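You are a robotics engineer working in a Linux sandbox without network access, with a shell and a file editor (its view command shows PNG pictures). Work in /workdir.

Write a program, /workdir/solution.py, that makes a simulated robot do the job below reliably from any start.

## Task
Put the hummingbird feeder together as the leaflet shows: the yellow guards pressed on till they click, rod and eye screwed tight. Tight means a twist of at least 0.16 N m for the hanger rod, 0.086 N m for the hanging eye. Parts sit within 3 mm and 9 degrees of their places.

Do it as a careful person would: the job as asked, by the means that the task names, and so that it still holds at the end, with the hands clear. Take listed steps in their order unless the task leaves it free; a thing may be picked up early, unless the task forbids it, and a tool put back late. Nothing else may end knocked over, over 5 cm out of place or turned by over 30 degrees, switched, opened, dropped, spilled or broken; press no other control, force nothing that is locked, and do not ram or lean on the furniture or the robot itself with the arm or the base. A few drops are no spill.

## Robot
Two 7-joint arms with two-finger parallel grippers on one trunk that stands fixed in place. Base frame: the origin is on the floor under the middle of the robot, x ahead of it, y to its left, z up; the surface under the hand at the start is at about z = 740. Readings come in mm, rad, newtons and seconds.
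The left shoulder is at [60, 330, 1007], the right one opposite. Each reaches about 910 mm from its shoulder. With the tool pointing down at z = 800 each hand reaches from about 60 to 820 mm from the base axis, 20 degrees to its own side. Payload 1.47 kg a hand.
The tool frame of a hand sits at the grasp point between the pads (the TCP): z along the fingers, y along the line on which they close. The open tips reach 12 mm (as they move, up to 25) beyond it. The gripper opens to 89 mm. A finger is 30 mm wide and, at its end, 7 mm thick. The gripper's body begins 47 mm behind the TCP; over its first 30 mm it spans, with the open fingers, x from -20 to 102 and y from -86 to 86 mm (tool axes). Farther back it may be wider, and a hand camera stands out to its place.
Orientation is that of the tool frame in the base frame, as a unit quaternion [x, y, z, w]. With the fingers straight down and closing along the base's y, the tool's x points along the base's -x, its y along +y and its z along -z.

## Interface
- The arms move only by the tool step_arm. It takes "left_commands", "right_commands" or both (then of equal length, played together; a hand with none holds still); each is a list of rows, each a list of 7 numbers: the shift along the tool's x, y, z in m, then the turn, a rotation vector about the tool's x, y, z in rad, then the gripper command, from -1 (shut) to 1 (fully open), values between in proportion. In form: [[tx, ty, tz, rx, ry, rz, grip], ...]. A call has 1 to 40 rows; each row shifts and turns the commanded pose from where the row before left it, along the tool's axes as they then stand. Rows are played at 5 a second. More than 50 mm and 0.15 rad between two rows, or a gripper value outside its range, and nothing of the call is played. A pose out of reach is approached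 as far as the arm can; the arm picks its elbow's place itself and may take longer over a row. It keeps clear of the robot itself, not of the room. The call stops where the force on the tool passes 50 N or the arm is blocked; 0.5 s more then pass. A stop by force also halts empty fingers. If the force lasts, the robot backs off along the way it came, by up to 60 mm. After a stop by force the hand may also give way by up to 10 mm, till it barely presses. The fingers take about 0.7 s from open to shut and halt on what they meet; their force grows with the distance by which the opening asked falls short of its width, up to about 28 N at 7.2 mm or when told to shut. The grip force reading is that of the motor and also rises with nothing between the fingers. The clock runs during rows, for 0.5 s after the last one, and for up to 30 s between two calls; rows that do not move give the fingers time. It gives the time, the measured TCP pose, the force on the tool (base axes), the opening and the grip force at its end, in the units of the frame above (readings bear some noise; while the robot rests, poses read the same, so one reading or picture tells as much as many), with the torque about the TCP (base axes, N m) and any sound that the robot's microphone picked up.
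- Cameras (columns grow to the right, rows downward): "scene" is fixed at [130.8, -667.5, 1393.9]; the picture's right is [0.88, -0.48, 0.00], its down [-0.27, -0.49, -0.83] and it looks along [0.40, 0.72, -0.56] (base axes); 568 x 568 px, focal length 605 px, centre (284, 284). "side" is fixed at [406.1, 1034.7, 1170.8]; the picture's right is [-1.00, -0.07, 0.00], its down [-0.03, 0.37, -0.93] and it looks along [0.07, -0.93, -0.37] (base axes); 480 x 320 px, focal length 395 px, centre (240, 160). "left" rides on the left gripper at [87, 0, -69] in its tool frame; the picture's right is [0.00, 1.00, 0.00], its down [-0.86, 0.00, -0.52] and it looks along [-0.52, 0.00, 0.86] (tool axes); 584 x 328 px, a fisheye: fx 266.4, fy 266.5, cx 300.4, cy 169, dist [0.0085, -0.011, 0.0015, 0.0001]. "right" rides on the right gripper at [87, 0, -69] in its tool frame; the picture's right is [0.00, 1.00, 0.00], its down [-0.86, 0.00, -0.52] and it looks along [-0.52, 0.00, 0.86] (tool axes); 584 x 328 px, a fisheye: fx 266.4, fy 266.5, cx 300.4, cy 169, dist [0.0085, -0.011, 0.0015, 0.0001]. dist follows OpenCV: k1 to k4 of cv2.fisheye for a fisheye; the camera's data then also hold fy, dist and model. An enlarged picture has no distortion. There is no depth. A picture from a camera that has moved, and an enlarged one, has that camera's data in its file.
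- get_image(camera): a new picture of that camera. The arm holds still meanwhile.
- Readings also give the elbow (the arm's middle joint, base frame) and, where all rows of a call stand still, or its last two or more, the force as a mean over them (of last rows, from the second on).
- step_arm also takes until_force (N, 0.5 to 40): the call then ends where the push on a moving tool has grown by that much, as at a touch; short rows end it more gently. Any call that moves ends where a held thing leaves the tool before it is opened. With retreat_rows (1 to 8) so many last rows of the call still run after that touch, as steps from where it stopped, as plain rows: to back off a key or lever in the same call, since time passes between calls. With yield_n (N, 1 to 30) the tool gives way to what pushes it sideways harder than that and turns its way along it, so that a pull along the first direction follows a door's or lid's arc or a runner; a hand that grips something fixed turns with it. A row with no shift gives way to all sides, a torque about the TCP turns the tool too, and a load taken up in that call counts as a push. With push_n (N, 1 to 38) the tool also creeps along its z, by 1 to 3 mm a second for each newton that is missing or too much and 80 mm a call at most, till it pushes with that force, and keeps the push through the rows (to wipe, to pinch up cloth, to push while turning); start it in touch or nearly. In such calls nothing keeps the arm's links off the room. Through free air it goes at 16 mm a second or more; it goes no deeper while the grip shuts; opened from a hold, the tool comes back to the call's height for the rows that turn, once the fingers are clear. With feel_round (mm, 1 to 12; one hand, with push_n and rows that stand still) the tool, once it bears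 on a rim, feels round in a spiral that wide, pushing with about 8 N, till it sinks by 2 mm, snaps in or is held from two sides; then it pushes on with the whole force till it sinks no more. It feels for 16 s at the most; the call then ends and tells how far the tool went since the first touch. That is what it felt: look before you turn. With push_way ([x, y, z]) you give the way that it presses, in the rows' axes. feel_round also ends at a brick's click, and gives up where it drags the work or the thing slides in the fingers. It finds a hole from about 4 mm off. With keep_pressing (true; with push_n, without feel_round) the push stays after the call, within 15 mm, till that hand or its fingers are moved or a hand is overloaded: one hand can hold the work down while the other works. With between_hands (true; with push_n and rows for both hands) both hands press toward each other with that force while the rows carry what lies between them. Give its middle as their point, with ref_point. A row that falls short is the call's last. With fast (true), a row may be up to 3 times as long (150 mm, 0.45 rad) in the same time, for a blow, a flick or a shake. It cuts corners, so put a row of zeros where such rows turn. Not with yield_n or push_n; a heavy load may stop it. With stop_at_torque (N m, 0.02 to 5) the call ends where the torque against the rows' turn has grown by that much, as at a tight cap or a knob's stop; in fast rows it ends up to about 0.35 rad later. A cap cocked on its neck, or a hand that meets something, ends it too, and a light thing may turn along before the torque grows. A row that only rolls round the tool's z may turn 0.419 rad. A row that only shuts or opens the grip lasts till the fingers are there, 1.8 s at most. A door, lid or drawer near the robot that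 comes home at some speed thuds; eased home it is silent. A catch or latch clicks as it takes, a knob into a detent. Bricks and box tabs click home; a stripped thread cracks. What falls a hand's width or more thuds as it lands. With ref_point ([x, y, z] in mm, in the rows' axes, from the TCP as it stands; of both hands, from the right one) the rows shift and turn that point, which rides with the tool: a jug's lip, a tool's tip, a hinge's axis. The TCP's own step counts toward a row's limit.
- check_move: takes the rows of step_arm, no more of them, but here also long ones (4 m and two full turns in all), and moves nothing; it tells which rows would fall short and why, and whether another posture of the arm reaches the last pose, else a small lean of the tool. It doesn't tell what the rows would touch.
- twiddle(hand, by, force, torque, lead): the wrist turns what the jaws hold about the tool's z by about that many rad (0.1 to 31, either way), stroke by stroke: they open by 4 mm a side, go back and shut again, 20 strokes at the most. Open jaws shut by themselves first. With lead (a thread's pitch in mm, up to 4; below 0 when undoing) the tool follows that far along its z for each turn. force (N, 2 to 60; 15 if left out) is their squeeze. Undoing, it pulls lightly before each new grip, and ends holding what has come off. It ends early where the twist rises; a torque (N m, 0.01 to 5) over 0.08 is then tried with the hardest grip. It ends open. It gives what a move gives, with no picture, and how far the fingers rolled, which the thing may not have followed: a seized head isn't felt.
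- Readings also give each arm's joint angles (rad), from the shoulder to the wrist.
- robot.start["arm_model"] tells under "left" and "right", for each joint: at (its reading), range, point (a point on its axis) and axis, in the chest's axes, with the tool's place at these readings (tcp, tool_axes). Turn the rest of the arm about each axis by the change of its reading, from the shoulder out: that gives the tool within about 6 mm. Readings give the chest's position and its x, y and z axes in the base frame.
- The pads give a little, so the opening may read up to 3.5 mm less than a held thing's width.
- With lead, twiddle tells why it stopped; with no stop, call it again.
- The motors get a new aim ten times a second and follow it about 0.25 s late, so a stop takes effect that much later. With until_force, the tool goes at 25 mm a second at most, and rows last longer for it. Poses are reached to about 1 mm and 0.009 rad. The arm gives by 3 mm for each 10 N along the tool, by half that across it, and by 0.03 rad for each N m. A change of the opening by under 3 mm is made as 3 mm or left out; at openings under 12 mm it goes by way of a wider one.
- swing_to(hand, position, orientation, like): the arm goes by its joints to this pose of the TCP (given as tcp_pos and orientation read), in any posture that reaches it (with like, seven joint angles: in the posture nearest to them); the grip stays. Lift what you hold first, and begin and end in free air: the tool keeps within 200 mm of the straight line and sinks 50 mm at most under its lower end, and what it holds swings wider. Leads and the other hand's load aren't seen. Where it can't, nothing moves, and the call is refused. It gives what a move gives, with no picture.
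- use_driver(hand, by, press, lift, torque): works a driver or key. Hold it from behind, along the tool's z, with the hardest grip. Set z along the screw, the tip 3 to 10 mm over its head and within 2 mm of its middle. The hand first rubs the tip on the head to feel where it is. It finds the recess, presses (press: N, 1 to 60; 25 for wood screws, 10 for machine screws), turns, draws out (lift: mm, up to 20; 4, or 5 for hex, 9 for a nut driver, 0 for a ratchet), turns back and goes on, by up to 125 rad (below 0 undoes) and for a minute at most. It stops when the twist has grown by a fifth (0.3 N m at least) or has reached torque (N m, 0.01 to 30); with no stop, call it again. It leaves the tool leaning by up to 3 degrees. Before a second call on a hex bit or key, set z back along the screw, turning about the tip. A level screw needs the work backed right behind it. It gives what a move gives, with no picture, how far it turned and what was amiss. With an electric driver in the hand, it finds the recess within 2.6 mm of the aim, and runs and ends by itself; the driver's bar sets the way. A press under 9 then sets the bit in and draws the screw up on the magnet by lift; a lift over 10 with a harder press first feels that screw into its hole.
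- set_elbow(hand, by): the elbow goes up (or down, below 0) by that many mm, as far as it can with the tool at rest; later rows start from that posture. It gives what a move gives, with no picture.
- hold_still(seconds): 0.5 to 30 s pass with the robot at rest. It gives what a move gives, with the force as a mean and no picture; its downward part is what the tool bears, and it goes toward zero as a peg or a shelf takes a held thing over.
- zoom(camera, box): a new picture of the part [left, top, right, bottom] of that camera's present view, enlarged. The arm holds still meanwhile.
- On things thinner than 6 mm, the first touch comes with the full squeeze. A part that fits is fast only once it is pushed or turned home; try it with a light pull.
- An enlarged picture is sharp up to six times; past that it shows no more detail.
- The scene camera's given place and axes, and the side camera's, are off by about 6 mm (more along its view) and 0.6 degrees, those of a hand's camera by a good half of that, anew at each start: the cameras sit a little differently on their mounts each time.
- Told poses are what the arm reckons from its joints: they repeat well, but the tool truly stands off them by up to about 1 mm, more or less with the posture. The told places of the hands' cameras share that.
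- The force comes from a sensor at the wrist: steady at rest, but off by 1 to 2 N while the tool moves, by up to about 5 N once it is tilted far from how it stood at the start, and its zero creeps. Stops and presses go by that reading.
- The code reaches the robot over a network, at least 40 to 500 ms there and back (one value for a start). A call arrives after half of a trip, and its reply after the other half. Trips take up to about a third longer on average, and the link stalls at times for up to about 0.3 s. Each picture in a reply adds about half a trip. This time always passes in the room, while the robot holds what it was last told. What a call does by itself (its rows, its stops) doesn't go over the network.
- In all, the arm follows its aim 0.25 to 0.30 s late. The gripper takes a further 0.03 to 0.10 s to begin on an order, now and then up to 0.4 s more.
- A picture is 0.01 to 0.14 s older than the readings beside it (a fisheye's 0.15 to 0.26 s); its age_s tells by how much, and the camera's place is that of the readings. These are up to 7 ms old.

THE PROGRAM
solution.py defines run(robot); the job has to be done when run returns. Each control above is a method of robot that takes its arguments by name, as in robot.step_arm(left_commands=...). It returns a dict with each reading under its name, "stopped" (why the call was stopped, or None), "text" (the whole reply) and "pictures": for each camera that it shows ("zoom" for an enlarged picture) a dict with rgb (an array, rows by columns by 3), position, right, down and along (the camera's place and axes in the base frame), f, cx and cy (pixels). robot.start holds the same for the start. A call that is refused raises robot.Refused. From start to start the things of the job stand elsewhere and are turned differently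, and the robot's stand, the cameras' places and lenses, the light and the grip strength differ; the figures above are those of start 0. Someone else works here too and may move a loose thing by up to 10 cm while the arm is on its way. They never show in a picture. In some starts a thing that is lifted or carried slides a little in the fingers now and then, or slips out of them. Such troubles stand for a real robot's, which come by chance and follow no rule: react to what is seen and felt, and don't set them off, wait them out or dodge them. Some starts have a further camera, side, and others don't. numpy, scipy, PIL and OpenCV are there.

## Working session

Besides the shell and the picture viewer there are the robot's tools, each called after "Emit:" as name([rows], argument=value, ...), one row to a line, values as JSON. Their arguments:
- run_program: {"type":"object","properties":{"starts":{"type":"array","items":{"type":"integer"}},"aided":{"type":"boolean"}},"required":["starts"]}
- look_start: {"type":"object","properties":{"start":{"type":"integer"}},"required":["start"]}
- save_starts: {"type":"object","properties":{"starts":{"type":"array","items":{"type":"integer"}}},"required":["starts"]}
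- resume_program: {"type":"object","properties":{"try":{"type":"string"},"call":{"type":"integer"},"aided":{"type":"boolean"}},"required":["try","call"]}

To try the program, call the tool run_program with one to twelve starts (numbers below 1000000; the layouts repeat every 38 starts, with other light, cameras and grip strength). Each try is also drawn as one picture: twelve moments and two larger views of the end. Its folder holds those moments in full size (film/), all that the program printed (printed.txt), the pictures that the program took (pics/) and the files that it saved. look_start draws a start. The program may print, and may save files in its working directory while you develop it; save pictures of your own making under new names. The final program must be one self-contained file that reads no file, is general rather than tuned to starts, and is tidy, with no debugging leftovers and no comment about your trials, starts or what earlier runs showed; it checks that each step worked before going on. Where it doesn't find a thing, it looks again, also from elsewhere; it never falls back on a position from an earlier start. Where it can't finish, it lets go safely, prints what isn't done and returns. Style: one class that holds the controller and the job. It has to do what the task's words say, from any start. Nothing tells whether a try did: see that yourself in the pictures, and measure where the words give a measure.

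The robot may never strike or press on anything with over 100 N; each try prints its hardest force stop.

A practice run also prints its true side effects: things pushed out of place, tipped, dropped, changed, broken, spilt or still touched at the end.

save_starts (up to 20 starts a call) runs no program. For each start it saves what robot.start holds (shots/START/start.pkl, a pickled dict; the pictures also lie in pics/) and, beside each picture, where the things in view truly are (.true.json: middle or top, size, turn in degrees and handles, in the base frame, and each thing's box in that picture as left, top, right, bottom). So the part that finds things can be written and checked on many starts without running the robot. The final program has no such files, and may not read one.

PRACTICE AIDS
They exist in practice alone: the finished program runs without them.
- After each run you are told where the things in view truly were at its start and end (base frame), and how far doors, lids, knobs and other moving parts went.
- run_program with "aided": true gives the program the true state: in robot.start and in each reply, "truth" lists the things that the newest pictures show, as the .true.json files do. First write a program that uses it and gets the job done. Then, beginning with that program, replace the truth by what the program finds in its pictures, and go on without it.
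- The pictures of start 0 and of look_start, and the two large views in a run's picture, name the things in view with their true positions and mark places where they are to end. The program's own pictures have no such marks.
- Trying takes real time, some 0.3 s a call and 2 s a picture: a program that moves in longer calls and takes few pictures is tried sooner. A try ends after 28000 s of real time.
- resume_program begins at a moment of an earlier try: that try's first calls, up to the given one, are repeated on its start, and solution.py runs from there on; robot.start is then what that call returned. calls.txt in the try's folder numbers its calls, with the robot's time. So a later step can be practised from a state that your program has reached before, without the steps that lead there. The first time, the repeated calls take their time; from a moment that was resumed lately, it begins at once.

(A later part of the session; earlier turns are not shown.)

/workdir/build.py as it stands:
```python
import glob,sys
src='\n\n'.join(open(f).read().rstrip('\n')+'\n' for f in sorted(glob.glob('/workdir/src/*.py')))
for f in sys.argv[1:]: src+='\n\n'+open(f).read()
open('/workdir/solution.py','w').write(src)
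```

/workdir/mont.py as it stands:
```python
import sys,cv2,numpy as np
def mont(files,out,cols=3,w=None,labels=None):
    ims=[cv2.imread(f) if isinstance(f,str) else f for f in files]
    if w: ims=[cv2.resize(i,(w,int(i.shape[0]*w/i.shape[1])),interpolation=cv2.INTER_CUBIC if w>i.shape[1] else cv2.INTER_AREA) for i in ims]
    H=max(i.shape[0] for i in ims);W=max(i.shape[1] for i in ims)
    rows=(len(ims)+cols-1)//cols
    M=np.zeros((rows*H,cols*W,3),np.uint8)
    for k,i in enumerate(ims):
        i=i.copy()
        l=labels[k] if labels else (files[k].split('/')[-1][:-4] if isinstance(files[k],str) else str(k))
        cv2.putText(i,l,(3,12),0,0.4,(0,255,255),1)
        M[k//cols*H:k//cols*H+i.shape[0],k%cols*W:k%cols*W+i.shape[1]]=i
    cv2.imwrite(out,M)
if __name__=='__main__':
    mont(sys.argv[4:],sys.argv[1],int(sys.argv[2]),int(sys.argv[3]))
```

```bash
cd /workdir && cat dev.py; cat opt_crack.py; cat mk.sh; ls runs/018_start23 | head -150 | tr '\n' ' '
```

```text
# ======== development harness (not part of the final program)
import time, pickle, os, re, traceback, builtins
np.set_printoptions(precision=2, suppress=True, linewidth=220)
_LOG = open('log.txt', 'w'); _S = Record(n=0, depth=0, truth=None, job=None, fits=0, cpu=0)
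def log(*a): builtins.print(' ' * _S.depth, *a, file=_LOG, flush=True)
def print(*a): log('PRINT', *a); builtins.print('[%d]' % _S.n, *a)
_NAMES = dict(basin='feeder basin', cover='feeder cover', flower='port flower', guard='bee guard', perch='feeder perch', rod='hanger rod', moat='ant moat')
class _Robot:
    def __init__(s, r): s._r = r; s.start = r.start; s.Refused = r.Refused
    def __getattr__(s, name):
        def call(**k):
            _S.n += 1
            if time.time() - _S.t0 > globals().get('LIMIT', 6500): log('REAL TIME ABORT'); builtins.print('abort'); raise KeyboardInterrupt
            try: L = getattr(s._r, name)(**k)
            except s.Refused as e: log(_S.n, 'REFUSED', name, e); raise
            if L.get('truth'): _S.truth = L['truth']
            if name == 'step_arm':
                h = 'left' if 'left_commands' in k else 'right'; rows = k.pop(h + '_commands'); J = _S.job
                extra = ' '.join(x for x in L['text'].split('\n') if not x.startswith(('left_', 'right_', 'chest', 'time', 'left joints', 'right joints')))
                P = np.array(L[h + '_tcp_pos']) - UP * J.floor[h]
                log(_S.n, h[0].upper(), 't%.0f' % L['time_s'], 'n%d' % len(rows), k or '', P.round(1), 'e', (P - J.aim[h][:3, 3]).round(1), 'y%.0f' % tool_yaw(J.aim[h]), 'q%.0f/%.0f/%.0f' % tuple(np.degrees(np.take(L[h + '_joint angles'], [0, 2, 6]))), 'r%.0f' % (time.time() - _S.t0), 'F', np.round(L.get(h + '_mean force', L[h + '_contact_force']), 1), 'Mz', L[h + '_moment'][2], 'w', L[h + '_gripper_width'], re.sub(r'; the commanded.*', '', extra)[:260])
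            if name == 'swing_to': log(_S.n, 'swing', k['hand'], L[k['hand'] + '_joint angles'], L['stopped'])
            return L
        return call
def _truth_near(P):
    T = [t for t in _S.truth or [] if apart(t['centre'], P) < 30]
    return ' | '.join('%s %s y%s t%s z%s' % (t['name'].split()[1], t['centre'][:2], t['yaw'], t['tilt'], np.array(t['foot_top_z']) - 746) for t in sorted(T, key=lambda t: apart(t['centre'], P))[:3])
def _draw(view, solids, T, name):
    im = view.rgb[:, :, ::-1].copy(); back = np.linalg.inv(T)
    p, t = visible_edges(solids, carry(back, view.T[:3, 3]), 1.5, placed(view.screens, back))
    for u in project(view, carry(T, p)):
        if np.all(np.abs(u) < 5000): cv2.circle(im, (int(u[0] * 16), int(u[1] * 16)), 16, (0, 255, 255), -1, cv2.LINE_AA, 4)
    cv2.imwrite('f%04d_%s.jpg' % (_S.n, name), im, [1, 80])
_refine, _identify = refine, identify
def refine(view, solids, frames, span, spread, *a):
    T, share = _refine(view, solids, frames, span, spread, *a)
    if not _S.fits:
        T0 = frames[len(frames) // 2]; name = next((k for k in KINDS if KINDS[k].solids is solids), 'load' if a else 'feeder')
        log(_S.n, 'fit', name, T[:3, 3], 'd', T[:3, 3] - T0[:3, 3], 'yaw %.1f (%+.1f) lean %.1f share %.2f' % (bearing(T[:, 0]), wrap(bearing(T[:, 0]) - bearing(T0[:, 0])), lean(T), share), _truth_near(T[:3, 3] * [1, 1, 1])); _draw(view, solids, T, name)
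    return T, share
def identify(view, masks, kinds, ray, ground, level):
    _S.fits = 1; kind, T, q = _identify(view, masks, kinds, ray, ground, level); _S.fits = 0
    if kind: log(_S.n, 'identify', kinds, level, '->', kind, T[:3, 3], 'yaw %.0f lean %.0f q %.2f' % (bearing(T[:, 0]), lean(T), q), _truth_near(T[:3, 3])); _draw(view, KINDS[kind].solids, T, 'id_' + kind)
    else: log(_S.n, 'identify', kinds, 'nothing', view.T[:3, 3] - ray * view.T[2, 3] / ray[2]); cv2.imwrite('f%04d_none.jpg' % _S.n, view.rgb[:, :, ::-1])
    return kind, T, q
def _short(a):
    if isinstance(a, Record):
        if hasattr(a, 'grip'): T = a.part.T @ a.grip.hold; return 'plan(%s %s cost %.1f yaw %.0f pitch %.0f h%d -> %s yaw %.0f pitch %.0f)' % (a.hand, a.part.kind, a.cost, tool_yaw(T), np.degrees(np.arcsin(T[2, 0])), getattr(a.grip, 'handle', -1), a.end[:3, 3].round(), tool_yaw(a.end), np.degrees(np.arcsin(a.end[2, 0])))
        if hasattr(a, 'T'): return '%s@%s' % (a.kind, a.T[:3, 3].round())
    return a if isinstance(a, (str, int, float)) else '.'
def _trace(name):
    f = getattr(FeederJob, name)
    def g(self, *a, **k):
        log('>', name, *map(_short, a)); _S.depth += 1
        try: return f(self, *a, **k)
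        finally: _S.depth -= 1
    setattr(FeederJob, name, g)
for _n in 'survey scan touch_mat calibrate pick set_down shift make_room put_on check_seat click screw_down tighten_rod tighten_eye twist_tight look_at_feeder inspect recover let_go'.split(): _trace(_n)
_twist = FeederJob.twist_felt
def _tw(self, hand, part):
    v = _twist(self, hand, part); log('      twist %.3f' % v); return v
FeederJob.twist_felt = _tw
_persist, _steps = FeederJob.persist, FeederJob.steps
def _checkpoint(self, step, *a):
    _S.step += 1
    log('==== step', _S.step, step.__name__, a, 'call', _S.n, 'cpu %.0f' % time.process_time(), 'real %.0f' % (time.time() - _S.t0))
    pickle.dump((_S.n, {k: v for k, v in vars(self).items() if k not in ('robot', 'last')}), open('state%02d.pkl' % _S.step, 'wb'))
    if _S.step > globals().get('STOP', 99): raise KeyboardInterrupt
    _persist(self, step, *a)
    if step.__name__ == 'g': log('   mount', [(m[:3, 3], np.degrees(Rotation.from_matrix(m[:3, :3]).as_rotvec())) for m in self.mount.values() if m is not None], self.floor)
    if step.__name__ == 'look_round': log('   mat', self.mat.middle - self.mat.half, self.mat.middle + self.mat.half, bearing(self.mat.axes[:, 0]), 'missing', self.missing(), 'strays', self.strays)
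FeederJob.persist = _checkpoint
def run(robot):
    _S.t0 = time.time(); _S.step = 0; r = _Robot(robot)
    try:
        if globals().get('RESUME'):
            job = _S.job = FeederJob.__new__(FeederJob); _S.n, state = pickle.load(open('/workdir/runs/%s/state%02d.pkl' % RESUME, 'rb'))
            vars(job).update(state); job.robot = r; job.last = robot.start if 'left_tcp_pos' in robot.start else robot.hold_still(seconds=.5)
            _S.step = RESUME[1] - 1; job.unwind = lambda hand: None; job.steps = lambda: list(_steps(job))[RESUME[1] - 1:]
        else: job = _S.job = FeederJob(r)
        if 'hook' in globals(): hook(job)
        job.run()
        if 'after' in globals(): after(job)
    except KeyboardInterrupt: pass
    except Exception: log(traceback.format_exc()); builtins.print(traceback.format_exc()[-200:])
    log('==== end call', _S.n, 'cpu %.0f' % time.process_time(), 'real %.0f' % (time.time() - _S.t0))
STOP=99
LIMIT=6500
def after(job):
    if not job.mounted("eye") or not job.mounted("eye")[0].fast: return
    log("==== crack test"); eye = job.mounted("eye")[0]; hand = job.nearer_hand(); job.take_over(hand)
    zero = job.grip_from_above(hand, eye); job.press(hand, 24); job.heard = ""
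    for i in range(16):
        job.follow(hand, [swung(job.aim[hand], eye.T[:3, 3], -2.5)] * 3)
        t = job.twist_felt(hand, eye) - zero
        if t > .36 or "crack" in job.heard: break
    builtins.print("crack test: step %d twist %.2f" % (i, t), "crack" in job.heard)
    job.follow(hand, [raised(job.aim[hand], 10)]); job.set_jaws(hand, 38.); job.rise(hand, 70); job.park(hand)

#!/bin/bash
# usage: mk.sh 'python statements'
cd /workdir; echo "$1" > /tmp/opt.py; python3 build.py dev.py /tmp/opt.py; python3 -m py_compile solution.py && echo built
calls.txt f0011_id_moat.jpg f0012_id_rod.jpg f0013_id_basin.jpg f0014_id_flower.jpg f0015_id_flower.jpg f0016_id_perch.jpg f0017_id_eye.jpg f0018_id_perch.jpg f0019_id_eye.jpg f0020_id_perch.jpg f0021_id_guard.jpg f0022_id_guard.jpg f0023_id_guard.jpg f0024_id_guard.jpg f0028_id_cover.jpg f0029_id_flower.jpg f0030_id_perch.jpg f0031_id_perch.jpg f0039_perch.jpg f0041_perch.jpg f0043_perch.jpg f0045_perch.jpg f0047_perch.jpg f0058_perch.jpg f0060_perch.jpg f0062_perch.jpg f0064_perch.jpg f0066_perch.jpg f0075_id_moat.jpg f0076_id_rod.jpg f0077_id_basin.jpg f0078_id_flower.jpg f0079_id_flower.jpg f0080_id_perch.jpg f0081_id_eye.jpg f0082_id_perch.jpg f0083_id_perch.jpg f0084_id_guard.jpg f0085_id_guard.jpg f0086_id_guard.jpg f0087_id_guard.jpg f0091_id_cover.jpg f0092_id_perch.jpg f0105_id_flower.jpg f0106_id_flower.jpg f0107_id_flower.jpg f0117_id_perch.jpg f0125_id_flower.jpg f0132_eye.jpg f0141_id_eye.jpg f0145_perch.jpg f0154_id_perch.jpg f0159_perch.jpg f0168_id_perch.jpg f0173_guard.jpg f0182_id_guard.jpg f0188_basin.jpg f0197_id_basin.jpg f0201_cover.jpg f0208_feeder.jpg f0212_id_moat.jpg f0213_id_perch.jpg f0218_id_perch.jpg f0223_id_cover.jpg f0224_id_perch.jpg f0225_cover.jpg f0229_feeder.jpg f0233_id_cover.jpg f0234_id_perch.jpg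 f0241_id_moat.jpg f0246_id_moat.jpg f0250_id_cover.jpg f0251_id_perch.jpg f0255_cover.jpg f0264_id_cover.jpg f0267_cover.jpg f0271_load.jpg f0274_load.jpg f0275_feeder.jpg f0283_load.jpg f0284_feeder.jpg f0295_feeder.jpg f0296_cover.jpg f0303_flower.jpg f0312_id_flower.jpg f0315_flower.jpg f0319_load.jpg f0322_load.jpg f0323_feeder.jpg f0331_feeder.jpg f0332_flower.jpg film film.png log.txt pics printed.txt solution.py state01.pkl state02.pkl state03.pkl state04.pkl state05.pkl state06.pkl state07.pkl state08.pkl state09.pkl state10.pkl 
```

```bash
cd /workdir && cat src/10_geom.py src/40_hand.py
```

```text
# ---------------------------------------------------------------- geometry

UP = np.array([0.0, 0.0, 1.0])


def turn(axis, degrees):
    return cv2.Rodrigues(np.radians(degrees) * np.eye(3)['xyz'.index(axis)])[0]


def frame(place=(0, 0, 0), axes=None):
    T = np.eye(4)
    T[:3, 3] = place
    if axes is not None:
        T[:3, :3] = axes
    return T


def carry(T, points):
    return np.asarray(points, float) @ T[:3, :3].T + T[:3, 3]


def unit(v):
    v = np.asarray(v, float)
    return v / (np.linalg.norm(v, axis=-1, keepdims=True) + 1e-12)


def wrap(degrees, period=360.0):
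    return (degrees + period / 2) % period - period / 2


def bearing(v):
    return float(np.degrees(np.arctan2(v[1], v[0])))


def heading(degrees):
    return turn('z', degrees)[:, 0]


def apart(a, b):
    return float(np.hypot(a[0] - b[0], a[1] - b[1]))


def lean(T):
    """Angle in degrees between a frame's z axis and the vertical."""
    return float(np.degrees(np.arccos(np.clip(T[2, 2], -1, 1))))


def nudge(T, step, axes=np.eye(3)):
    """A frame shifted by step[:3] and turned about its origin by the rotation vector step[3:], along axes."""
    return frame(T[:3, 3] + axes @ step[:3], Rotation.from_rotvec(axes @ step[3:]).as_matrix() @ T[:3, :3])


def shifted(T, vector):
    return frame(T[:3, 3] + vector, T[:3, :3])


def raised(T, height):
    return shifted(T, UP * height)


def swung(T, centre, degrees):
    """A frame turned about the vertical through centre."""
    return frame(centre, turn('z', degrees)) @ frame(-centre) @ T


# ---------------------------------------------------------------- solids

def lathe(profile, colour=None, bore=0.0, T=np.eye(4), rims=None, petals=0.0):
    """A solid of revolution: (radius, height) pairs going up. rims lists those that are sharp; with
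    petals, its outline is six arcs whose middles lie that far from the axis."""
    return Record(form='lathe', colour=colour, profile=np.array(profile, float), bore=bore, T=T, petals=petals,
                  rims=range(len(profile)) if rims is None else rims)


def block(low, high, colour=None, T=np.eye(4)):
    return Record(form='block', colour=colour, low=np.array(low, float), high=np.array(high, float), T=T)


def ring(radius, wire, colour, T):
    return Record(form='ring', colour=colour, radius=radius, wire=wire, T=T)


def spokes(count):
    a = np.linspace(0, 2 * np.pi, count, endpoint=False)
    return a, np.stack([np.cos(a), np.sin(a), 0 * a], 1)


def scalloped(radius, petals, angle):
    off = (angle + np.pi / 6) % (np.pi / 3) - np.pi / 6
    return petals * np.cos(off) + np.sqrt(np.maximum((radius - petals) ** 2 - (petals * np.sin(off)) ** 2, 0))


def placed(solids, T):
    return [Record(**{**vars(solid), 'T': T @ solid.T}) for solid in solids]


def inside(solids, points):
    hit = np.zeros(points.shape[:-1], bool)
    for solid in solids:
        q = (points - solid.T[:3, 3]) @ solid.T[:3, :3]
        r = np.hypot(q[..., 0], q[..., 1])
        if solid.form == 'block':
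            hit |= np.all((q > solid.low) & (q < solid.high), axis=-1)
        elif solid.form == 'ring':
            hit |= np.hypot(r - solid.radius, q[..., 2]) < 0.9 * solid.wire
        else:
            outer = np.interp(q[..., 2], solid.profile[:, 1], solid.profile[:, 0], left=-1, right=-1)
            if solid.petals:
                outer = (outer > 0) * scalloped(outer, solid.petals, np.arctan2(q[..., 1], q[..., 0]))
            hit |= (r < outer) & (r >= solid.bore)
    return hit


def skin(solid):
    """Points spread over a solid's surface."""
    if solid.form == 'block':
        ticks = [np.linspace(a, b, 2 + int((b - a) / 6)) for a, b in zip(solid.low, solid.high)]
        return carry(solid.T, list(itertools.product(*ticks)))
    a, radial = spokes(36)
    if solid.form == 'ring':
        levels = [(solid.radius + solid.wire * x, solid.wire * z) for x, z, _ in spokes(4)[1]]
    else:
        levels = np.vstack([np.linspace(p, q, 2 + int((q[1] - p[1]) / 6))
                            for p, q in zip(solid.profile[:-1], solid.profile[1:])])
    petals = getattr(solid, 'petals', 0)
    return carry(solid.T, np.vstack([radial * (scalloped(r, petals, a)[:, None] if petals else r) + UP * z
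                                     for r, z in levels]))


def solid_edges(solid, eye, gap):
    """Sharp edges and outlines of one solid seen from eye (its own frame): points, tangents, and a
    point just off each edge that lies in a neighbouring solid if the edge is only a seam."""
    out = []
    if solid.form == 'ring':
        _, radial = spokes(int(2 * np.pi * solid.radius / gap))
        along = np.cross(UP, radial)
        across = solid.wire * unit(np.cross(along, eye - solid.radius * radial))
        return [(p, along, p, p) for p in (solid.radius * radial + across, solid.radius * radial - across)]
    if solid.form == 'block':
        for a, b, c in ((0, 1, 2), (1, 2, 0), (2, 0, 1)):
            n = max(2, int((solid.high[a] - solid.low[a]) / gap))
            for sb, sc in itertools.product((-1, 1), repeat=2):
                p = np.zeros((n, 3))
                p[:, a] = np.linspace(solid.low[a] + 0.7, solid.high[a] - 0.7, n)
                p[:, b] = solid.high[b] if sb > 0 else solid.low[b]
                p[:, c] = solid.high[c] if sc > 0 else solid.low[c]
                off = 0.3 * (sb * np.eye(3)[b] - sc * np.eye(3)[c])
                out.append((p, np.tile(np.eye(3)[a], (n, 1)), p + off, p - off))
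        return out
    profile = solid.profile
    rims = [(*profile[i], 1) for i in solid.rims if profile[i, 0] > 0]
    if solid.bore:
        rims += [(solid.bore, profile[0, 1], -1), (solid.bore, profile[-1, 1], -1)]
    for r, z, side in rims:
        a, radial = spokes(int(np.clip(2 * np.pi * r / gap, 12, 120)))
        p = radial * (scalloped(r, solid.petals, a)[:, None] if solid.petals and side > 0 else r) + UP * z
        beside = p + 0.3 * side * radial + UP * (-0.1 if z == profile[-1, 1] else 0.1)
        out.append((p, unit(np.roll(p, -1, axis=0) - np.roll(p, 1, axis=0)), beside, beside))
    for (r0, z0), (r1, z1) in zip(profile[:-1], profile[1:]):
        if z1 - z0 < 1.5 or solid.petals:
            continue
        cosine = (r0 + (r1 - r0) / (z1 - z0) * (eye[2] - z0)) / (np.hypot(eye[0], eye[1]) + 1e-9)
        if abs(cosine) >= 1:
            continue
        u = np.linspace(0, 1, max(2, int((z1 - z0) / gap)) + 2)[1:-1, None]
        for a in np.arctan2(eye[1], eye[0]) + np.array([-1, 1]) * np.arccos(cosine):
            radial = np.array([np.cos(a), np.sin(a), 0])
            low, high = radial * r0 + UP * z0, radial * r1 + UP * z1
            p = low + u * (high - low)
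            out.append((p, np.tile(unit(high - low), (len(p), 1)), p + 0.3 * radial, p + 0.3 * radial))
    return out


def hidden(solids, points, eye):
    """Which points have a solid between them and the eye."""
    toward = unit(eye - points)
    hit = inside(solids, points[:, None] + toward[:, None] * np.geomspace(0.5, 110, 44)[None, :, None]).any(axis=1)
    for solid in solids:
        if solid.form == 'lathe':       # the samples above can pass through a thin plate
            axis = solid.T[:3, 2]
            run = (solid.profile[:, 1].mean() - (points - solid.T[:3, 3]) @ axis) / (toward @ axis + 1e-9)
            hit |= (run > 3) & inside([solid], points + run[:, None] * toward)
    return hit


def visible_edges(solids, eye, gap, screens=()):
    """Points and tangents of the edges that show from eye; screens are further solids in the way."""
    pieces = []
    for solid in solids:
        for p, t, a, b in solid_edges(solid, (eye - solid.T[:3, 3]) @ solid.T[:3, :3], gap):
            pieces.append(np.hstack([carry(solid.T, p), t @ solid.T[:3, :3].T,
                                     carry(solid.T, a), carry(solid.T, b)]))
    p, t, a, b = np.split(np.vstack(pieces), 4, axis=1)
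    keep = ~(inside(solids, a) | inside(solids, b))
    p, t = p[keep], t[keep]
    keep = ~hidden(list(solids) + list(screens), p, eye)
    return p[keep], t[keep]
# ---------------------------------------------------------------- the hands

HANDS = ('left', 'right')
FULLY_OPEN = 88.8
PAD_HALF, PAD_LENGTH = 15.0, 35.0
TOOL_LENGTH, WRIST_OFFSET, ARM_REACH = 247.0, 76.0, 634.0
ROLL_RANGE = 150.0          # degrees that the hand may turn either way from facing away from its shoulder
EASY_POSTURE = [0.0, 0.2, 0.0, 1.5, 0.0, 1.3, 0.0]      # joint angles with the elbow up


def tool_axes(yaw, pitch=0.0):
    """Fingers down, the camera standing out toward yaw; a pitch above 0 raises the camera."""
    return turn('z', yaw) @ np.diag([1.0, -1.0, -1.0]) @ turn('y', pitch)


def rolled(T, degrees):
    """A tool's pose turned about its own z axis; anticlockwise from above where it points down."""
    return T @ frame(axes=turn('z', -degrees))


def tool_swing(T):
    """The rotation vector that leans a tool off the vertical."""
    axis = np.cross(-UP, T[:3, 2])
    return unit(axis) * np.arctan2(np.linalg.norm(axis), -T[2, 2])


def tool_yaw(T):
    """A tool's yaw once its swing is taken out."""
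    return bearing(T[:2, 0] + T[:2, 2] * T[2, 0] / (1 - T[2, 2]))


def tip_reach(opening):
    """How far the fingertips stand beyond the TCP."""
    return np.sqrt(55.0 ** 2 - (opening / 2 - 9) ** 2) - 29.9


def finger_solids(opening):
    half, tip = opening / 2, tip_reach(opening)
    return [block([-16.5, min(side * (half + a), side * (half + b)), -47],
                  [16.5, max(side * (half + a), side * (half + b)), tip - back])
            for side in (-1, 1) for a, b, back in ((-0.5, 10, -1.5), (9, 18, 9), (17, 34, 40))]


@functools.lru_cache(None)
def hand_balls(opening):
    """Balls (x, y, z, radius) in the tool's frame that outline the gripper, its camera and the wrist."""
    half, tip = opening / 2, tip_reach(opening)
    balls = [(x, side * (half + out), tip - back, 0) for x in np.linspace(-PAD_HALF, PAD_HALF, 7) for side in (-1, 1)
             for out, back in ((0, 0), (4, 0), (7.5, 0), (9, 11), (16, 17), (17, 33), (30, 40), (41, 50))]
    balls += [(x, y, -57, 10) for x in (-10, 10) for y in np.linspace(-half - 32, half + 32, 9)]
    balls += [(x, y, z, 10) for x in (30, 50, 70, 92) for y in (-25, 0, 25) for z in (-57, -85)]
    balls += [(0, 0, -115, 44), (0, 0, -150, 50), (0, 0, -190, 55), (0, 0, -240, 68)]
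    return np.array(balls, float)


def hand_columns(T, opening):
    balls = hand_balls(round(opening))
    centre, radius = carry(T, balls[:, :3]), balls[:, 3]
    return np.column_stack([centre[:, :2], centre[:, 2] - radius, centre[:, 2] + radius, radius])


def gaps(movers, standing):
    """For each pair of a moving and a standing column: the gap sideways, and that from above."""
    sideways = np.hypot(movers[:, None, 0] - standing[:, 0], movers[:, None, 1] - standing[:, 1])
    return sideways - movers[:, None, 4] - standing[:, 4], movers[:, None, 2] - standing[:, 3]


def clearance(movers, standing):
    """The least gap between two sets of columns; one from above counts more, as heights are better known."""
    sideways, above = gaps(movers, standing)
    return np.maximum(sideways, 5 * above).min(initial=100.0)


def jaw_opening(width):
    """The opening with which to come at a thing of this width."""
    return min(FULLY_OPEN, max(width + 12, 20))


def grips(part, ground, pitches):
    """Ways to grip a resting part with the jaws closing level, whatever is around it. hold is the
    tool's frame within the part's, and pinch the point of its axis between the pads; the cost grows
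    with the pitch and with a grip near a pad's edge."""
    model, axis, back = KINDS[part.kind], part.T[:3, 2], np.linalg.inv(part.T)
    points = carry(part.T, model.points)
    standing = abs(axis[2]) > 0.7
    found = []
    for rank, (width, low, high, step) in enumerate(model.handles):
        line = carry(part.T, UP * np.arange(low, high + 0.1, 0.5)[:, None])
        if standing:
            yaws, tips = bearing(part.T[:, 0]) + np.arange(0, 360, step), line[:, 2].min()
        elif step <= 60:
            yaws, tips = bearing(axis) + np.array([0, 180]), line[:, 2].min() - 9
        else:
            continue
        tip, tips = tip_reach(width), max(tips, ground + 1.0)
        for pitch, shift in itertools.product(pitches, np.arange(-24, 25, 2)):
            for index, yaw in enumerate(yaws):
                axes = tool_axes(yaw, pitch)
                T = frame(line.mean(axis=0) + shift * heading(yaw) - tip * axes[:, 2], axes)
                T[2, 3] += tips - (T[2, 3] + tip * axes[2, 2] - PAD_HALF * abs(axes[2, 0]))
                if index == 0 or step > 60 or not standing:
                    x, _, z = ((line - T[:3, 3]) @ axes).T
                    held = (np.abs(x) < PAD_HALF) & (z < tip) & (z > tip - PAD_LENGTH)
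                    sound = held.sum() >= 7 and fits_between_jaws((points - T[:3, 3]) @ axes, width)
                    cost = sound and (rank + abs(pitch) / 12 + abs(x[held].mean()) / 5 + 20 / held.sum())
                if sound:
                    found.append(Record(hold=back @ T, pinch=carry(back, line[held].mean(axis=0)), handle=rank,
                                        width=width, cost=cost))
    return sorted(found, key=lambda grip: grip.cost)


def fits_between_jaws(points, width):
    """Whether a part's points (in the tool's frame) keep out of the closing fingers and the palm."""
    x, y, z = np.abs(points[:, 0]), np.abs(points[:, 1]), points[:, 2]
    behind = tip_reach(width) - z
    outer = jaw_opening(width) / 2 + np.interp(behind, [0, 11, 17, 33, 50], [9, 10, 17, 18, 42])
    fingers = (x < PAD_HALF + 1.5) & (behind > -1) & (y > width / 2 + 1.8) & (y < outer)
    palm = (z < -41) & (points[:, 0] > -26) & (points[:, 0] < 106) & (y < 60)
    return not (fingers | palm).any()


def landings(kind, choices, wanted, play):
    """Those grips with which the wrist can tip a part to within play degrees of the wanted lean and
    set it down; landing is the tool's pose for that, with the part over the origin."""
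    for grip in choices:
        best = None
        for pitch in range(-30, 67, 3):
            axes = tool_axes(0, pitch) @ grip.hold[:3, :3].T
            off = abs(lean(axes) - wanted)
            if off <= play:
                T = resting(kind, axes, np.zeros(3), 0.0) @ grip.hold
                drop = max(0.0, 1.2 - hand_columns(T, grip.width)[:, 2].min())
                cost = grip.cost + off / 6 + drop + abs(pitch) / 15
                if drop < 8 and (best is None or cost < best.cost):
                    best = Record(**{**vars(grip), 'cost': cost, 'landing': raised(T, drop)})
        if best:
            yield best
```

```bash
cd /workdir && grep -v "^ *[0-9]* [LR] t" runs/018_start23/log.txt | sed -n '/step 7/,$p' | cut -c1-220; python3 mont.py v/a.png 3 520 runs/018_start23/f0208_feeder.jpg runs/018_start23/f0229_feeder.jpg runs/018_start23/f0275_feeder.jpg runs/018_start23/f0284_feeder.jpg runs/018_start23/f0295_feeder.jpg runs/018_start23/f0296_cover.jpg
```

```text
 ==== step 7 place_basin () call 125 cpu 28 real 327
 > shift eye@[581. 113.  11.]
  > pick plan(left eye cost 15.9 yaw 65 pitch 54 h1 -> [587. 251.  30.] yaw -9 pitch -18)
   > scan left
   132 fit eye [580.08 113.46  10.61] d [-0.94  0.6   0.01] yaw -25.6 (-0.3) lean 89.6 share 0.83 
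  > set_down plan(left eye cost 15.9 yaw 64 pitch 54 h1 -> [587. 251.  30.] yaw -9 pitch -18)
   141 identify ['eye'] True -> eye [579.74 251.44   0.11] yaw 79 lean 0 q 0.52 
 > shift perch@[464.  96.   0.]
  > pick plan(left perch cost 5.6 yaw 4 pitch -0 h0 -> [531. 382.  29.] yaw -40 pitch -0)
   > scan left
   145 fit perch [463.69  97.78   0.84] d [-0.25  1.35  0.66] yaw 3.9 (-0.4) lean 0.3 share 0.86 perch [476.0, 98.0] y4.0 t0 z[ 0. 15.]
  > set_down plan(left perch cost 5.6 yaw 4 pitch 0 h0 -> [531. 382.  29.] yaw -40 pitch -0)
   154 identify ['perch'] True -> perch [530.92 382.61   0.  ] yaw -41 lean 0 q 0.82 perch [541.0, 374.0] y-40.0 t0 z[ 0. 15.]
 > shift perch@[468.  23.   0.]
  > pick plan(right perch cost 5.8 yaw 88 pitch -0 h0 -> [ 535. -179.   28.] yaw 64 pitch -0)
   > scan right
   159 fit perch [467.71  25.38   0.34] d [-0.32  1.94  0.  ] yaw 88.4 (+0.0) lean 0.4 share 0.93 perch [467.0, 37.0] y88.0 t0 z[ 0. 15.]
  > set_down plan(right perch cost 5.8 yaw 88 pitch -0 h0 -> [ 535. -179.   28.] yaw 64 pitch -0)
   168 identify ['perch'] True -> perch [ 535.47 -179.26    0.  ] yaw 64 lean 0 q 0.62 perch [540.0, -168.0] y64.0 t0 z[ 0. 15.]
 > shift guard@[551.  20.   0.]
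  > pick plan(left guard cost 5.4 yaw -30 pitch -0 h0 -> [511. 223.  28.] yaw -13 pitch -0)
   > scan left
   173 fit guard [549.96  20.64   0.11] d [-0.68  0.78  0.  ] yaw -0.0 (-0.0) lean 0.0 share 0.98 guard [550.0, 20.0] y94.0 t0 z[ 0. 14.]
  > set_down plan(left guard cost 5.4 yaw -30 pitch 0 h0 -> [511. 223.  28.] yaw -13 pitch -0)
   182 identify ['guard'] True -> guard [511.46 223.55   0.11] yaw 0 lean 0 q 0.90 guard [511.0, 223.0] y110.0 t0 z[ 0. 14.]
 > shift basin@[706.  32.   0.] .
  > pick plan(left basin cost 4.2 yaw -59 pitch 15 h0 -> [530.  47.  68.] yaw -76 pitch 15)
   > scan left
   188 fit basin [704.94  30.81   0.03] d [-0.74 -0.92  0.  ] yaw 0.8 (-0.0) lean 0.0 share 0.52 basin [705.0, 30.0] y-90.0 t0 z[ 0. 68.]
  > set_down plan(left basin cost 4.2 yaw -59 pitch 15 h0 -> [530.  47.  68.] yaw -76 pitch 15)
   197 identify ['basin'] True -> basin [531.19  44.06   0.  ] yaw -0 lean 0 q 0.55 basin [531.0, 43.0] y-107.0 t0 z[ 0. 68.]
 ==== step 8 add ('cover', 1) call 197 cpu 40 real 543
 > pick plan(left cover cost 2.5 yaw 7 pitch -0 h0 -> [531.  44.  68.] yaw -30 pitch -0)
  > scan left
  201 fit cover [734.8 342.7   0. ] d [ 0. -0. -0.] yaw 82.2 (+0.3) lean 0.0 share 0.77 cover [735.0, 342.0] y-7.0 t0 z[ 0. 23.]
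 PRINT Setback: the fingers did not close on the cover.
 > recover
  > let_go
  > look_at_feeder left 110
   208 fit feeder [530.73  44.15   0.  ] d [-0.46  0.09  0.  ] yaw 45.0 (-0.0) lean 0.0 share 0.43 basin [531.0, 43.0] y-107.0 t0 z[ 0. 68.]
  > survey
   > scan left
    212 identify ['moat', 'rod'] True -> moat [764.16 210.62  24.  ] yaw 0 lean 180 q 0.05 
    213 identify ['perch', 'eye'] True -> perch [ 532.7  -177.89   -0.  ] yaw 64 lean 0 q 0.48 perch [540.0, -168.0] y64.0 t0 z[ 0. 15.]
   > scan right
    218 identify ['perch', 'eye'] True -> perch [640.8  187.26   0.  ] yaw -106 lean 0 q 0.62 perch [637.0, 175.0] y-106.0 t0 z[ 0. 15.]
 > pick plan(left cover cost 2.7 yaw 67 pitch 0 h0 -> [531.  44.  68.] yaw -60 pitch -0)
  > scan left
   223 identify ['cover'] True -> cover [790.35 277.34   0.  ] yaw 86 lean 0 q 0.26 cover [787.0, 274.0] y-7.0 t0 z[ 0. 23.]
   224 identify ['perch', 'eye'] False -> perch [659.46 474.07  -0.48] yaw -176 lean 1 q 0.00 
  225 fit cover [738.27 340.11   0.  ] d [ 3.47 -2.59 -0.  ] yaw 94.5 (+12.2) lean 0.0 share 0.06 
 PRINT Setback: the cover is not where it was.
 > recover
  > let_go
  > look_at_feeder left 110
   229 fit feeder [530.66  44.27   0.  ] d [-0.08  0.13  0.  ] yaw 45.0 (-0.0) lean 0.0 share 0.40 basin [531.0, 43.0] y-107.0 t0 z[ 0. 68.]
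  > survey
   > scan left
    233 identify ['cover'] True -> cover [775.68 274.65   0.  ] yaw -0 lean 0 q 0.14 cover [787.0, 274.0] y-7.0 t0 z[ 0. 23.]
    234 identify ['perch', 'eye'] True -> perch [ 533.03 -177.64   -0.  ] yaw 64 lean 0 q 0.42 perch [540.0, -168.0] y64.0 t0 z[ 0. 15.]
   > scan right
   > scan right
    241 identify ['moat', 'rod'] True -> moat [736.4  226.47  25.  ] yaw -120 lean 90 q 0.03 
   > scan left
    246 identify ['moat', 'rod'] True -> moat [716.57 299.23  24.  ] yaw -0 lean 180 q 0.07 
   > scan left
    250 identify ['cover'] True -> cover [786.47 274.55   0.  ] yaw 81 lean 0 q 0.65 cover [787.0, 274.0] y-7.0 t0 z[ 0. 23.]
    251 identify ['perch', 'eye'] True -> perch [ 533.29 -177.68    0.  ] yaw 64 lean 0 q 0.55 perch [540.0, -168.0] y64.0 t0 z[ 0. 15.]
 > shift cover@[786. 275.   0.]
  > pick plan(left cover cost 11.9 yaw -39 pitch 15 h0 -> [715. 313.  35.] yaw -1 pitch 15)
   > scan left
   255 fit cover [786.71 274.42   0.  ] d [ 0.24 -0.13  0.  ] yaw 82.5 (+1.0) lean 0.0 share 0.79 cover [787.0, 274.0] y-7.0 t0 z[ 0. 23.]
  > set_down plan(left cover cost 11.9 yaw -38 pitch 15 h0 -> [715. 313.  35.] yaw -1 pitch 15)
   264 identify ['cover'] True -> cover [721.86 313.97  -0.  ] yaw 28 lean 0 q 0.74 cover [722.0, 313.0] y28.0 t0 z[ 0. 23.]
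 > pick plan(left cover cost 2.4 yaw -2 pitch -0 h0 -> [531.  44.  68.] yaw -75 pitch 0)
  > scan left
  267 fit cover [722.22 313.66  -0.01] d [ 0.36 -0.31 -0.  ] yaw 27.9 (-0.2) lean 0.0 share 0.79 cover [722.0, 313.0] y28.0 t0 z[ 0. 23.]
  271 fit load [722.63 314.41  13.74] d [ 0.4   0.61 -0.  ] yaw 27.9 (+0.0) lean 0.0 share 0.84 cover [722.0, 314.0] y28.0 t0 z[ 0. 23.]
 > put_on left .
  274 fit load [657.29  77.91  96.12] d [-0.71 -0.18  0.27] yaw -45.5 (-0.4) lean 0.3 share 0.87 cover [657.0, 78.0] y-45.0 t0 z[ 82. 106.]
  275 fit feeder [527.57  43.91   0.  ] d [-3.09 -0.36  0.  ] yaw 45.0 (+0.0) lean 0.0 share 0.58 basin [531.0, 43.0] y-107.0 t0 z[ 0. 68.]
  283 fit load [654.69  78.9   96.25] d [-0.05 -0.01 -0.07] yaw -45.2 (-0.2) lean 0.2 share 0.83 cover [655.0, 79.0] y-45.0 t0 z[ 82. 106.]
  284 fit feeder [527.8   43.83   0.  ] d [ 0.23 -0.08  0.  ] yaw 45.0 (-0.0) lean 0.0 share 0.60 basin [531.0, 43.0] y-107.0 t0 z[ 0. 68.]
 > check_seat left cover@[528.  44.  36.]
  295 fit feeder [528.69  43.84   0.  ] d [ 0.89  0.01 -0.  ] yaw 40.8 (-4.2) lean 0.0 share 0.40 basin [529.0, 44.0] y-118.0 t0 z[ 0. 68.] | cover [529.0, 43.0] y-53.0 t0 z[36. 60.]
  296 fit cover [528.59  43.91  35.7 ] d [-0.1   0.08  0.  ] yaw -53.0 (-3.8) lean 0.0 share 0.76 basin [529.0, 44.0] y-118.0 t0 z[ 0. 68.] | cover [529.0, 43.0] y-53.0 t0 z[36. 60.]
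 ==== step 9 add ('flower', 1) call 296 cpu 63 real 880
 > shift flower@[ 762. -418.   -6.]
  > pick plan(right flower cost 9.5 yaw -57 pitch -0 h0 -> [ 626. -168.   27.] yaw 16 pitch 3)
   > scan right
   303 fit flower [ 760.2  -416.86   -2.94] d [-1.91  1.26  2.73] yaw 4.8 (+1.6) lean 13.1 share 0.88 flower [760.0, -419.0] y95.0 t14 z[-6. 12.]
  > set_down plan(right flower cost 9.5 yaw -55 pitch -5 h0 -> [ 626. -168.   27.] yaw 16 pitch 3)
   312 identify ['flower'] True -> flower [ 630.68 -167.93    0.  ] yaw 16 lean 0 q 0.80 flower [630.0, -169.0] y166.0 t0 z[ 0. 10.]
 > pick plan(right flower cost 3.6 yaw 16 pitch 0 h0 -> [493.  13.  66.] yaw 41 pitch 0)
  > scan right
  315 fit flower [ 630.64 -167.92    0.  ] d [-0.04  0.01  0.  ] yaw 16.1 (+0.4) lean 0.0 share 0.89 flower [630.0, -169.0] y166.0 t0 z[ 0. 10.]
  319 fit load [ 630.38 -167.33    5.  ] d [-0.2   0.39  0.  ] yaw 16.1 (+0.1) lean 0.0 share 0.93 flower [630.0, -168.0] y166.0 t0 z[ 0. 10.]
 > put_on right .
  322 fit load [478.96   0.72  77.97] d [-0.08  0.09 -0.43] yaw 40.6 (+0.0) lean 0.7 share 0.83 flower [479.0, 0.0] y-169.0 t0 z[73. 83.]
  323 fit feeder [528.78  44.52   0.  ] d [0.09 0.68 0.  ] yaw 37.3 (-3.6) lean 0.0 share 0.74 basin [529.0, 44.0] y-118.0 t0 z[ 0. 68.] | cover [529.0, 43.0] y-53.0 t0 z[36. 60.]
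 > check_seat right flower@[491.  16.  40.]
  331 fit feeder [529.39  44.2    0.  ] d [ 0.61 -0.32  0.  ] yaw 37.3 (+0.1) lean 0.0 share 0.86 basin [529.0, 44.0] y-118.0 t0 z[ 0. 68.] | cover [529.0, 43.0] y-53.0 t0 z[36. 60.]
  332 fit flower [492.16  15.51  39.7 ] d [ 0.14 -0.18  0.  ] yaw 37.5 (+0.2) lean 0.0 share 0.94 flower [492.0, 15.0] y-173.0 t0 z[40. 50.]
 ==== step 10 add ('flower', 2) call 332 cpu 65 real 977
 ==== end call 332 cpu 65 real 977
```

View /workdir/v/a.png

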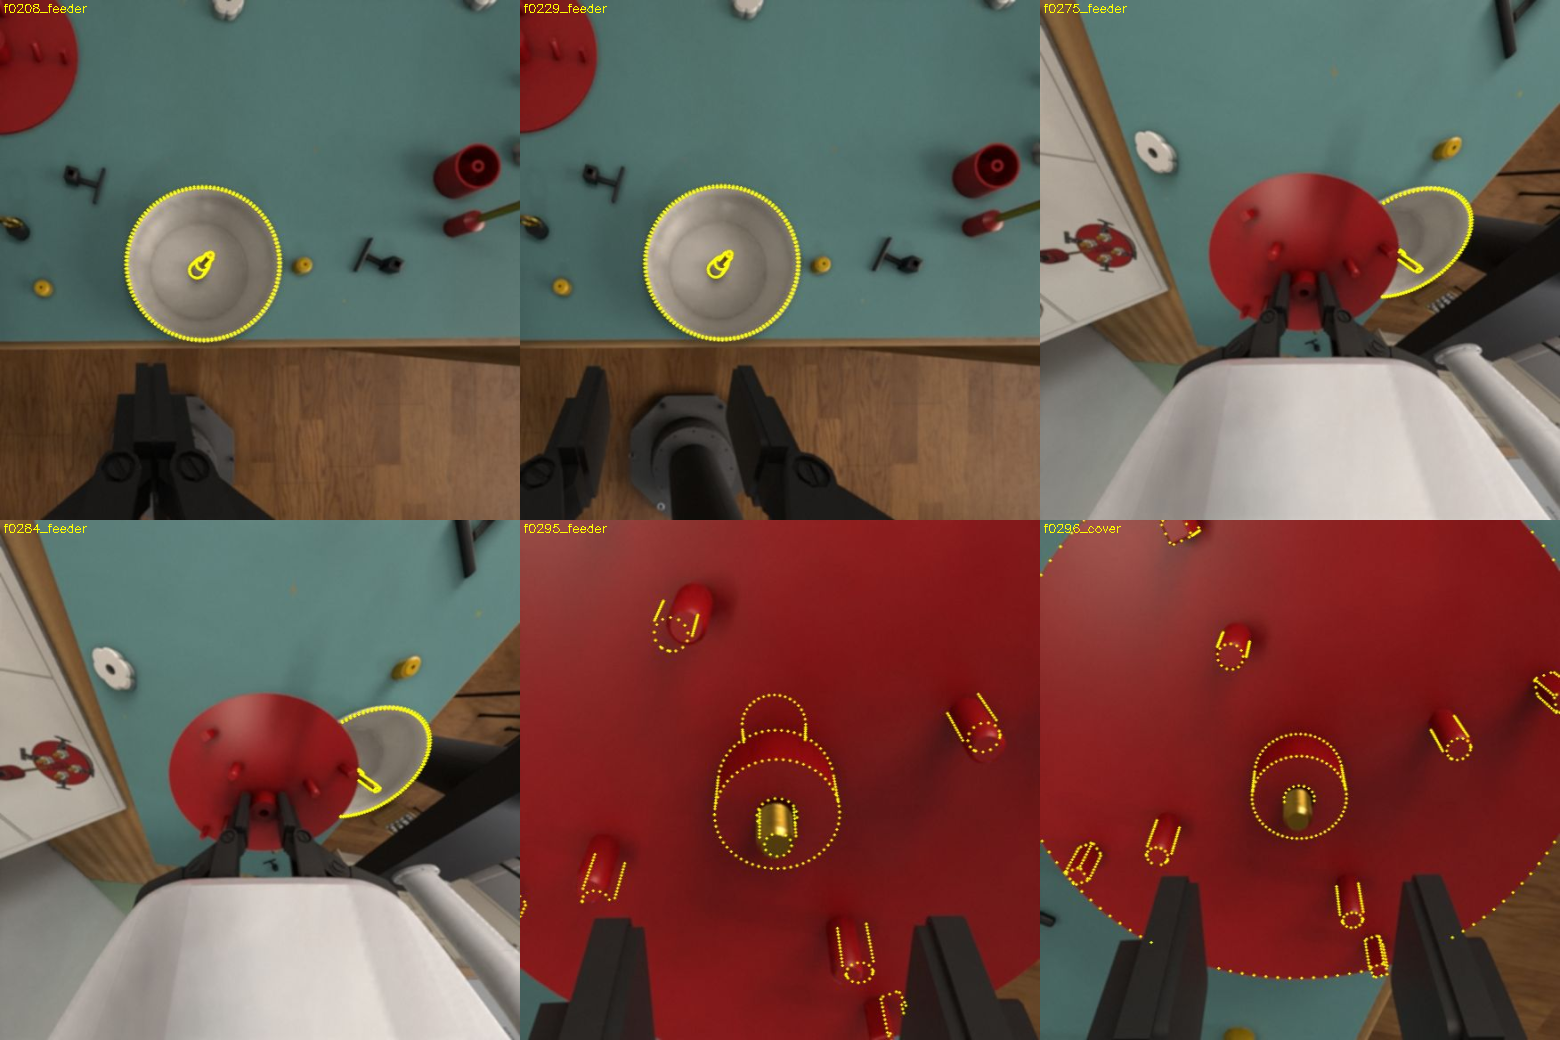

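```bash
cd /workdir && cat lib.py; grep -h "fit basin\|-> basin" runs/01[58]_*/log.txt | cut -c1-200; for s in 0 1 32; do grep -v "^ *[0-9]* [LR] t" runs/015_start$s/log.txt | sed -n '/step 8/,/step 9/p' | grep "fit feeder" | cut -c1-200; done
```

```text
import glob,pickle
for f in sorted(glob.glob('/workdir/src/*.py')): exec(compile(open(f).read(),f,'exec'))
def draw(view,solids,T,gap=.8,col=(0,255,255),im=None,scale=1):
    if im is None: im=cv2.resize(view.rgb[:,:,::-1].copy(),None,fx=scale,fy=scale,interpolation=cv2.INTER_CUBIC)
    back=np.linalg.inv(T)
    p,t=visible_edges(solids,carry(back,view.T[:3,3]),gap,placed(view.screens,back))
    for u in project(view,carry(T,p)):
        u=(u+.5)*scale-.5
        if np.all(np.abs(u)<5000): cv2.circle(im,(int(round(u[0]*16)),int(round(u[1]*16))),14,col,-1,cv2.LINE_AA,4)
    return im
from mont import mont
import json,os,re
def run_views(run):
    """call number -> loader of the view (with final mounts), for a run folder"""
    d='/workdir/runs/'+run; st=pickle.load(open(sorted(glob.glob(d+'/state*.pkl'))[-1],'rb'))[1]
    calls=[int(l.split()[0]) for l in open(d+'/calls.txt') if l.split()[-1] in('zoom','get_image')]
    files=sorted((f for f in glob.glob(d+'/pics/*.json') if not os.path.basename(f).startswith('000') and '.true' not in f),key=lambda f:int(os.path.basename(f).split('_')[0]))
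    hands={};h=None
    for l in open(d+'/log.txt'):
        m=re.match(r' *(\d+) ([LR]) t',l)
        if m: hands[int(m[1])]='left' if m[2]=='L' else 'right'
    files=dict(zip(calls[::-1],files[::-1]))
    def get(n,hand=None):
        f=files[n]; p=json.load(open(f)); p['rgb']=cv2.imread(f[:-4]+'png')[:,:,::-1].copy(); p['position']=np.array(p['position'])
        hand=hand or hands[max(k for k in hands if k<n)]
        return make_view(p,st['floor'][hand],st['mount'][hand])
    return get
   15 identify ['basin'] True -> basin [612.49  76.18  -0.04] yaw -25 lean 0 q 0.57 basin [615.0, 76.0] y96.0 t0 z[ 0. 68.]
   81 identify ['basin'] True -> basin [616.07  75.99   0.03] yaw 23 lean 0 q 0.57 basin [615.0, 76.0] y96.0 t0 z[ 0. 68.]
   131 fit basin [615.98  75.77   0.04] d [-0.09 -0.21  0.  ] yaw 22.5 (-0.0) lean 0.0 share 0.59 basin [615.0, 76.0] y96.0 t0 z[ 0. 68.]
   140 identify ['basin'] True -> basin [553.79  -0.27  -0.  ] yaw 0 lean 0 q 0.69 basin [553.0, 1.0] y85.0 t0 z[ 0. 68.]
   14 identify ['basin'] True -> basin [652.65  18.89  -0.  ] yaw -0 lean 0 q 0.51 basin [652.0, 23.0] y-91.0 t0 z[ 0. 68.]
   88 identify ['basin'] True -> basin [653.49  22.28   0.03] yaw 4 lean 0 q 0.55 basin [652.0, 23.0] y-91.0 t0 z[ 0. 68.]
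   137 fit basin [652.6   22.28   0.03] d [-0.89  0.    0.  ] yaw 4.3 (-0.0) lean 0.0 share 0.60 basin [652.0, 23.0] y-91.0 t0 z[ 0. 68.]
   146 identify ['basin'] True -> basin [479.87 106.81   0.  ] yaw -0 lean 0 q 0.66 basin [479.0, 107.0] y-93.0 t0 z[ 0. 68.]
   13 identify ['basin'] True -> basin [696.33  17.95  -0.01] yaw 0 lean 0 q 0.40 basin [705.0, 30.0] y-90.0 t0 z[ 0. 68.]
   13 identify ['basin'] True -> basin [732.42  39.71   0.02] yaw 0 lean 0 q 0.47 basin [735.0, 47.0] y-177.0 t0 z[ 0. 68.]
   89 identify ['basin'] True -> basin [737.92  50.16   0.03] yaw 3 lean 0 q 0.42 basin [735.0, 47.0] y-177.0 t0 z[ 0. 68.]
   154 fit basin [734.51  46.68   0.02] d [-3.41 -3.48 -0.  ] yaw 3.3 (+0.0) lean 0.0 share 0.62 basin [735.0, 47.0] y-177.0 t0 z[ 0. 68.]
   163 identify ['basin'] True -> basin [523.29 -35.71   0.  ] yaw -0 lean 0 q 0.60 basin [524.0, -36.0] y126.0 t0 z[ 0. 68.]
   13 identify ['basin'] True -> basin [697.74  18.15  -0.  ] yaw 0 lean 0 q 0.45 basin [705.0, 30.0] y-90.0 t0 z[ 0. 68.]
   77 identify ['basin'] True -> basin [705.67  31.73   0.02] yaw 1 lean 0 q 0.45 basin [705.0, 30.0] y-90.0 t0 z[ 0. 68.]
   188 fit basin [704.94  30.81   0.03] d [-0.74 -0.92  0.  ] yaw 0.8 (-0.0) lean 0.0 share 0.52 basin [705.0, 30.0] y-90.0 t0 z[ 0. 68.]
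   197 identify ['basin'] True -> basin [531.19  44.06   0.  ] yaw -0 lean 0 q 0.55 basin [531.0, 43.0] y-107.0 t0 z[ 0. 68.]
  151 fit feeder [552.42  -1.08  -0.  ] d [-1.37 -0.82 -0.  ] yaw 45.0 (-0.0) lean 0.0 share 0.68 basin [553.0, 1.0] y85.0 t0 z[ 0. 68.]
  160 fit feeder [553.72  -0.47  -0.  ] d [1.3  0.61 0.  ] yaw 45.0 (-0.0) lean 0.0 share 0.70 basin [553.0, 1.0] y85.0 t0 z[ 0. 68.]
  168 fit feeder [554.62  -1.05   0.  ] d [ 0.9  -0.58  0.  ] yaw 44.9 (-0.1) lean 0.0 share 0.81 cover [553.0, -1.0] y135.0 t0 z[36. 60.] | basin [553.0, 0.0] y85.0 t0 z[ 0. 68.]
  157 fit feeder [477.26 104.66   0.  ] d [-2.61 -2.15  0.  ] yaw 45.0 (-0.0) lean 0.0 share 0.58 basin [479.0, 107.0] y-93.0 t0 z[ 0. 68.]
  165 fit feeder [477.45 104.81   0.  ] d [0.19 0.16 0.  ] yaw 45.0 (-0.0) lean 0.0 share 0.59 basin [479.0, 107.0] y-93.0 t0 z[ 0. 68.]
  174 fit feeder [479.01 106.65   0.  ] d [1.56 1.83 0.  ] yaw 43.6 (-1.4) lean 0.0 share 0.83 cover [478.0, 107.0] y-46.0 t0 z[36. 60.] | basin [478.0, 108.0] y-93.0 t0 z[ 0. 68.]
  174 fit feeder [520.17 -37.42   0.  ] d [-3.12 -1.7   0.  ] yaw 45.0 (-0.0) lean 0.0 share 0.58 basin [524.0, -36.0] y126.0 t0 z[ 0. 68.]
  183 fit feeder [520.33 -37.18   0.  ] d [0.16 0.24 0.  ] yaw 45.0 (-0.0) lean 0.0 share 0.60 basin [524.0, -36.0] y126.0 t0 z[ 0. 68.]
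  191 fit feeder [519.02 -35.59   0.  ] d [-1.32  1.59  0.  ] yaw 45.0 (-0.0) lean 0.0 share 0.59 basin [523.0, -34.0] y126.0 t0 z[ 0. 68.]
  200 fit feeder [522.42 -33.47   0.  ] d [3.4  2.12 0.  ] yaw 45.2 (+0.2) lean 0.0 share 0.83 basin [522.0, -33.0] y126.0 t0 z[ 0. 68.] | cover [523.0, -34.0] y-45.0 t0 z[36. 60.]
```

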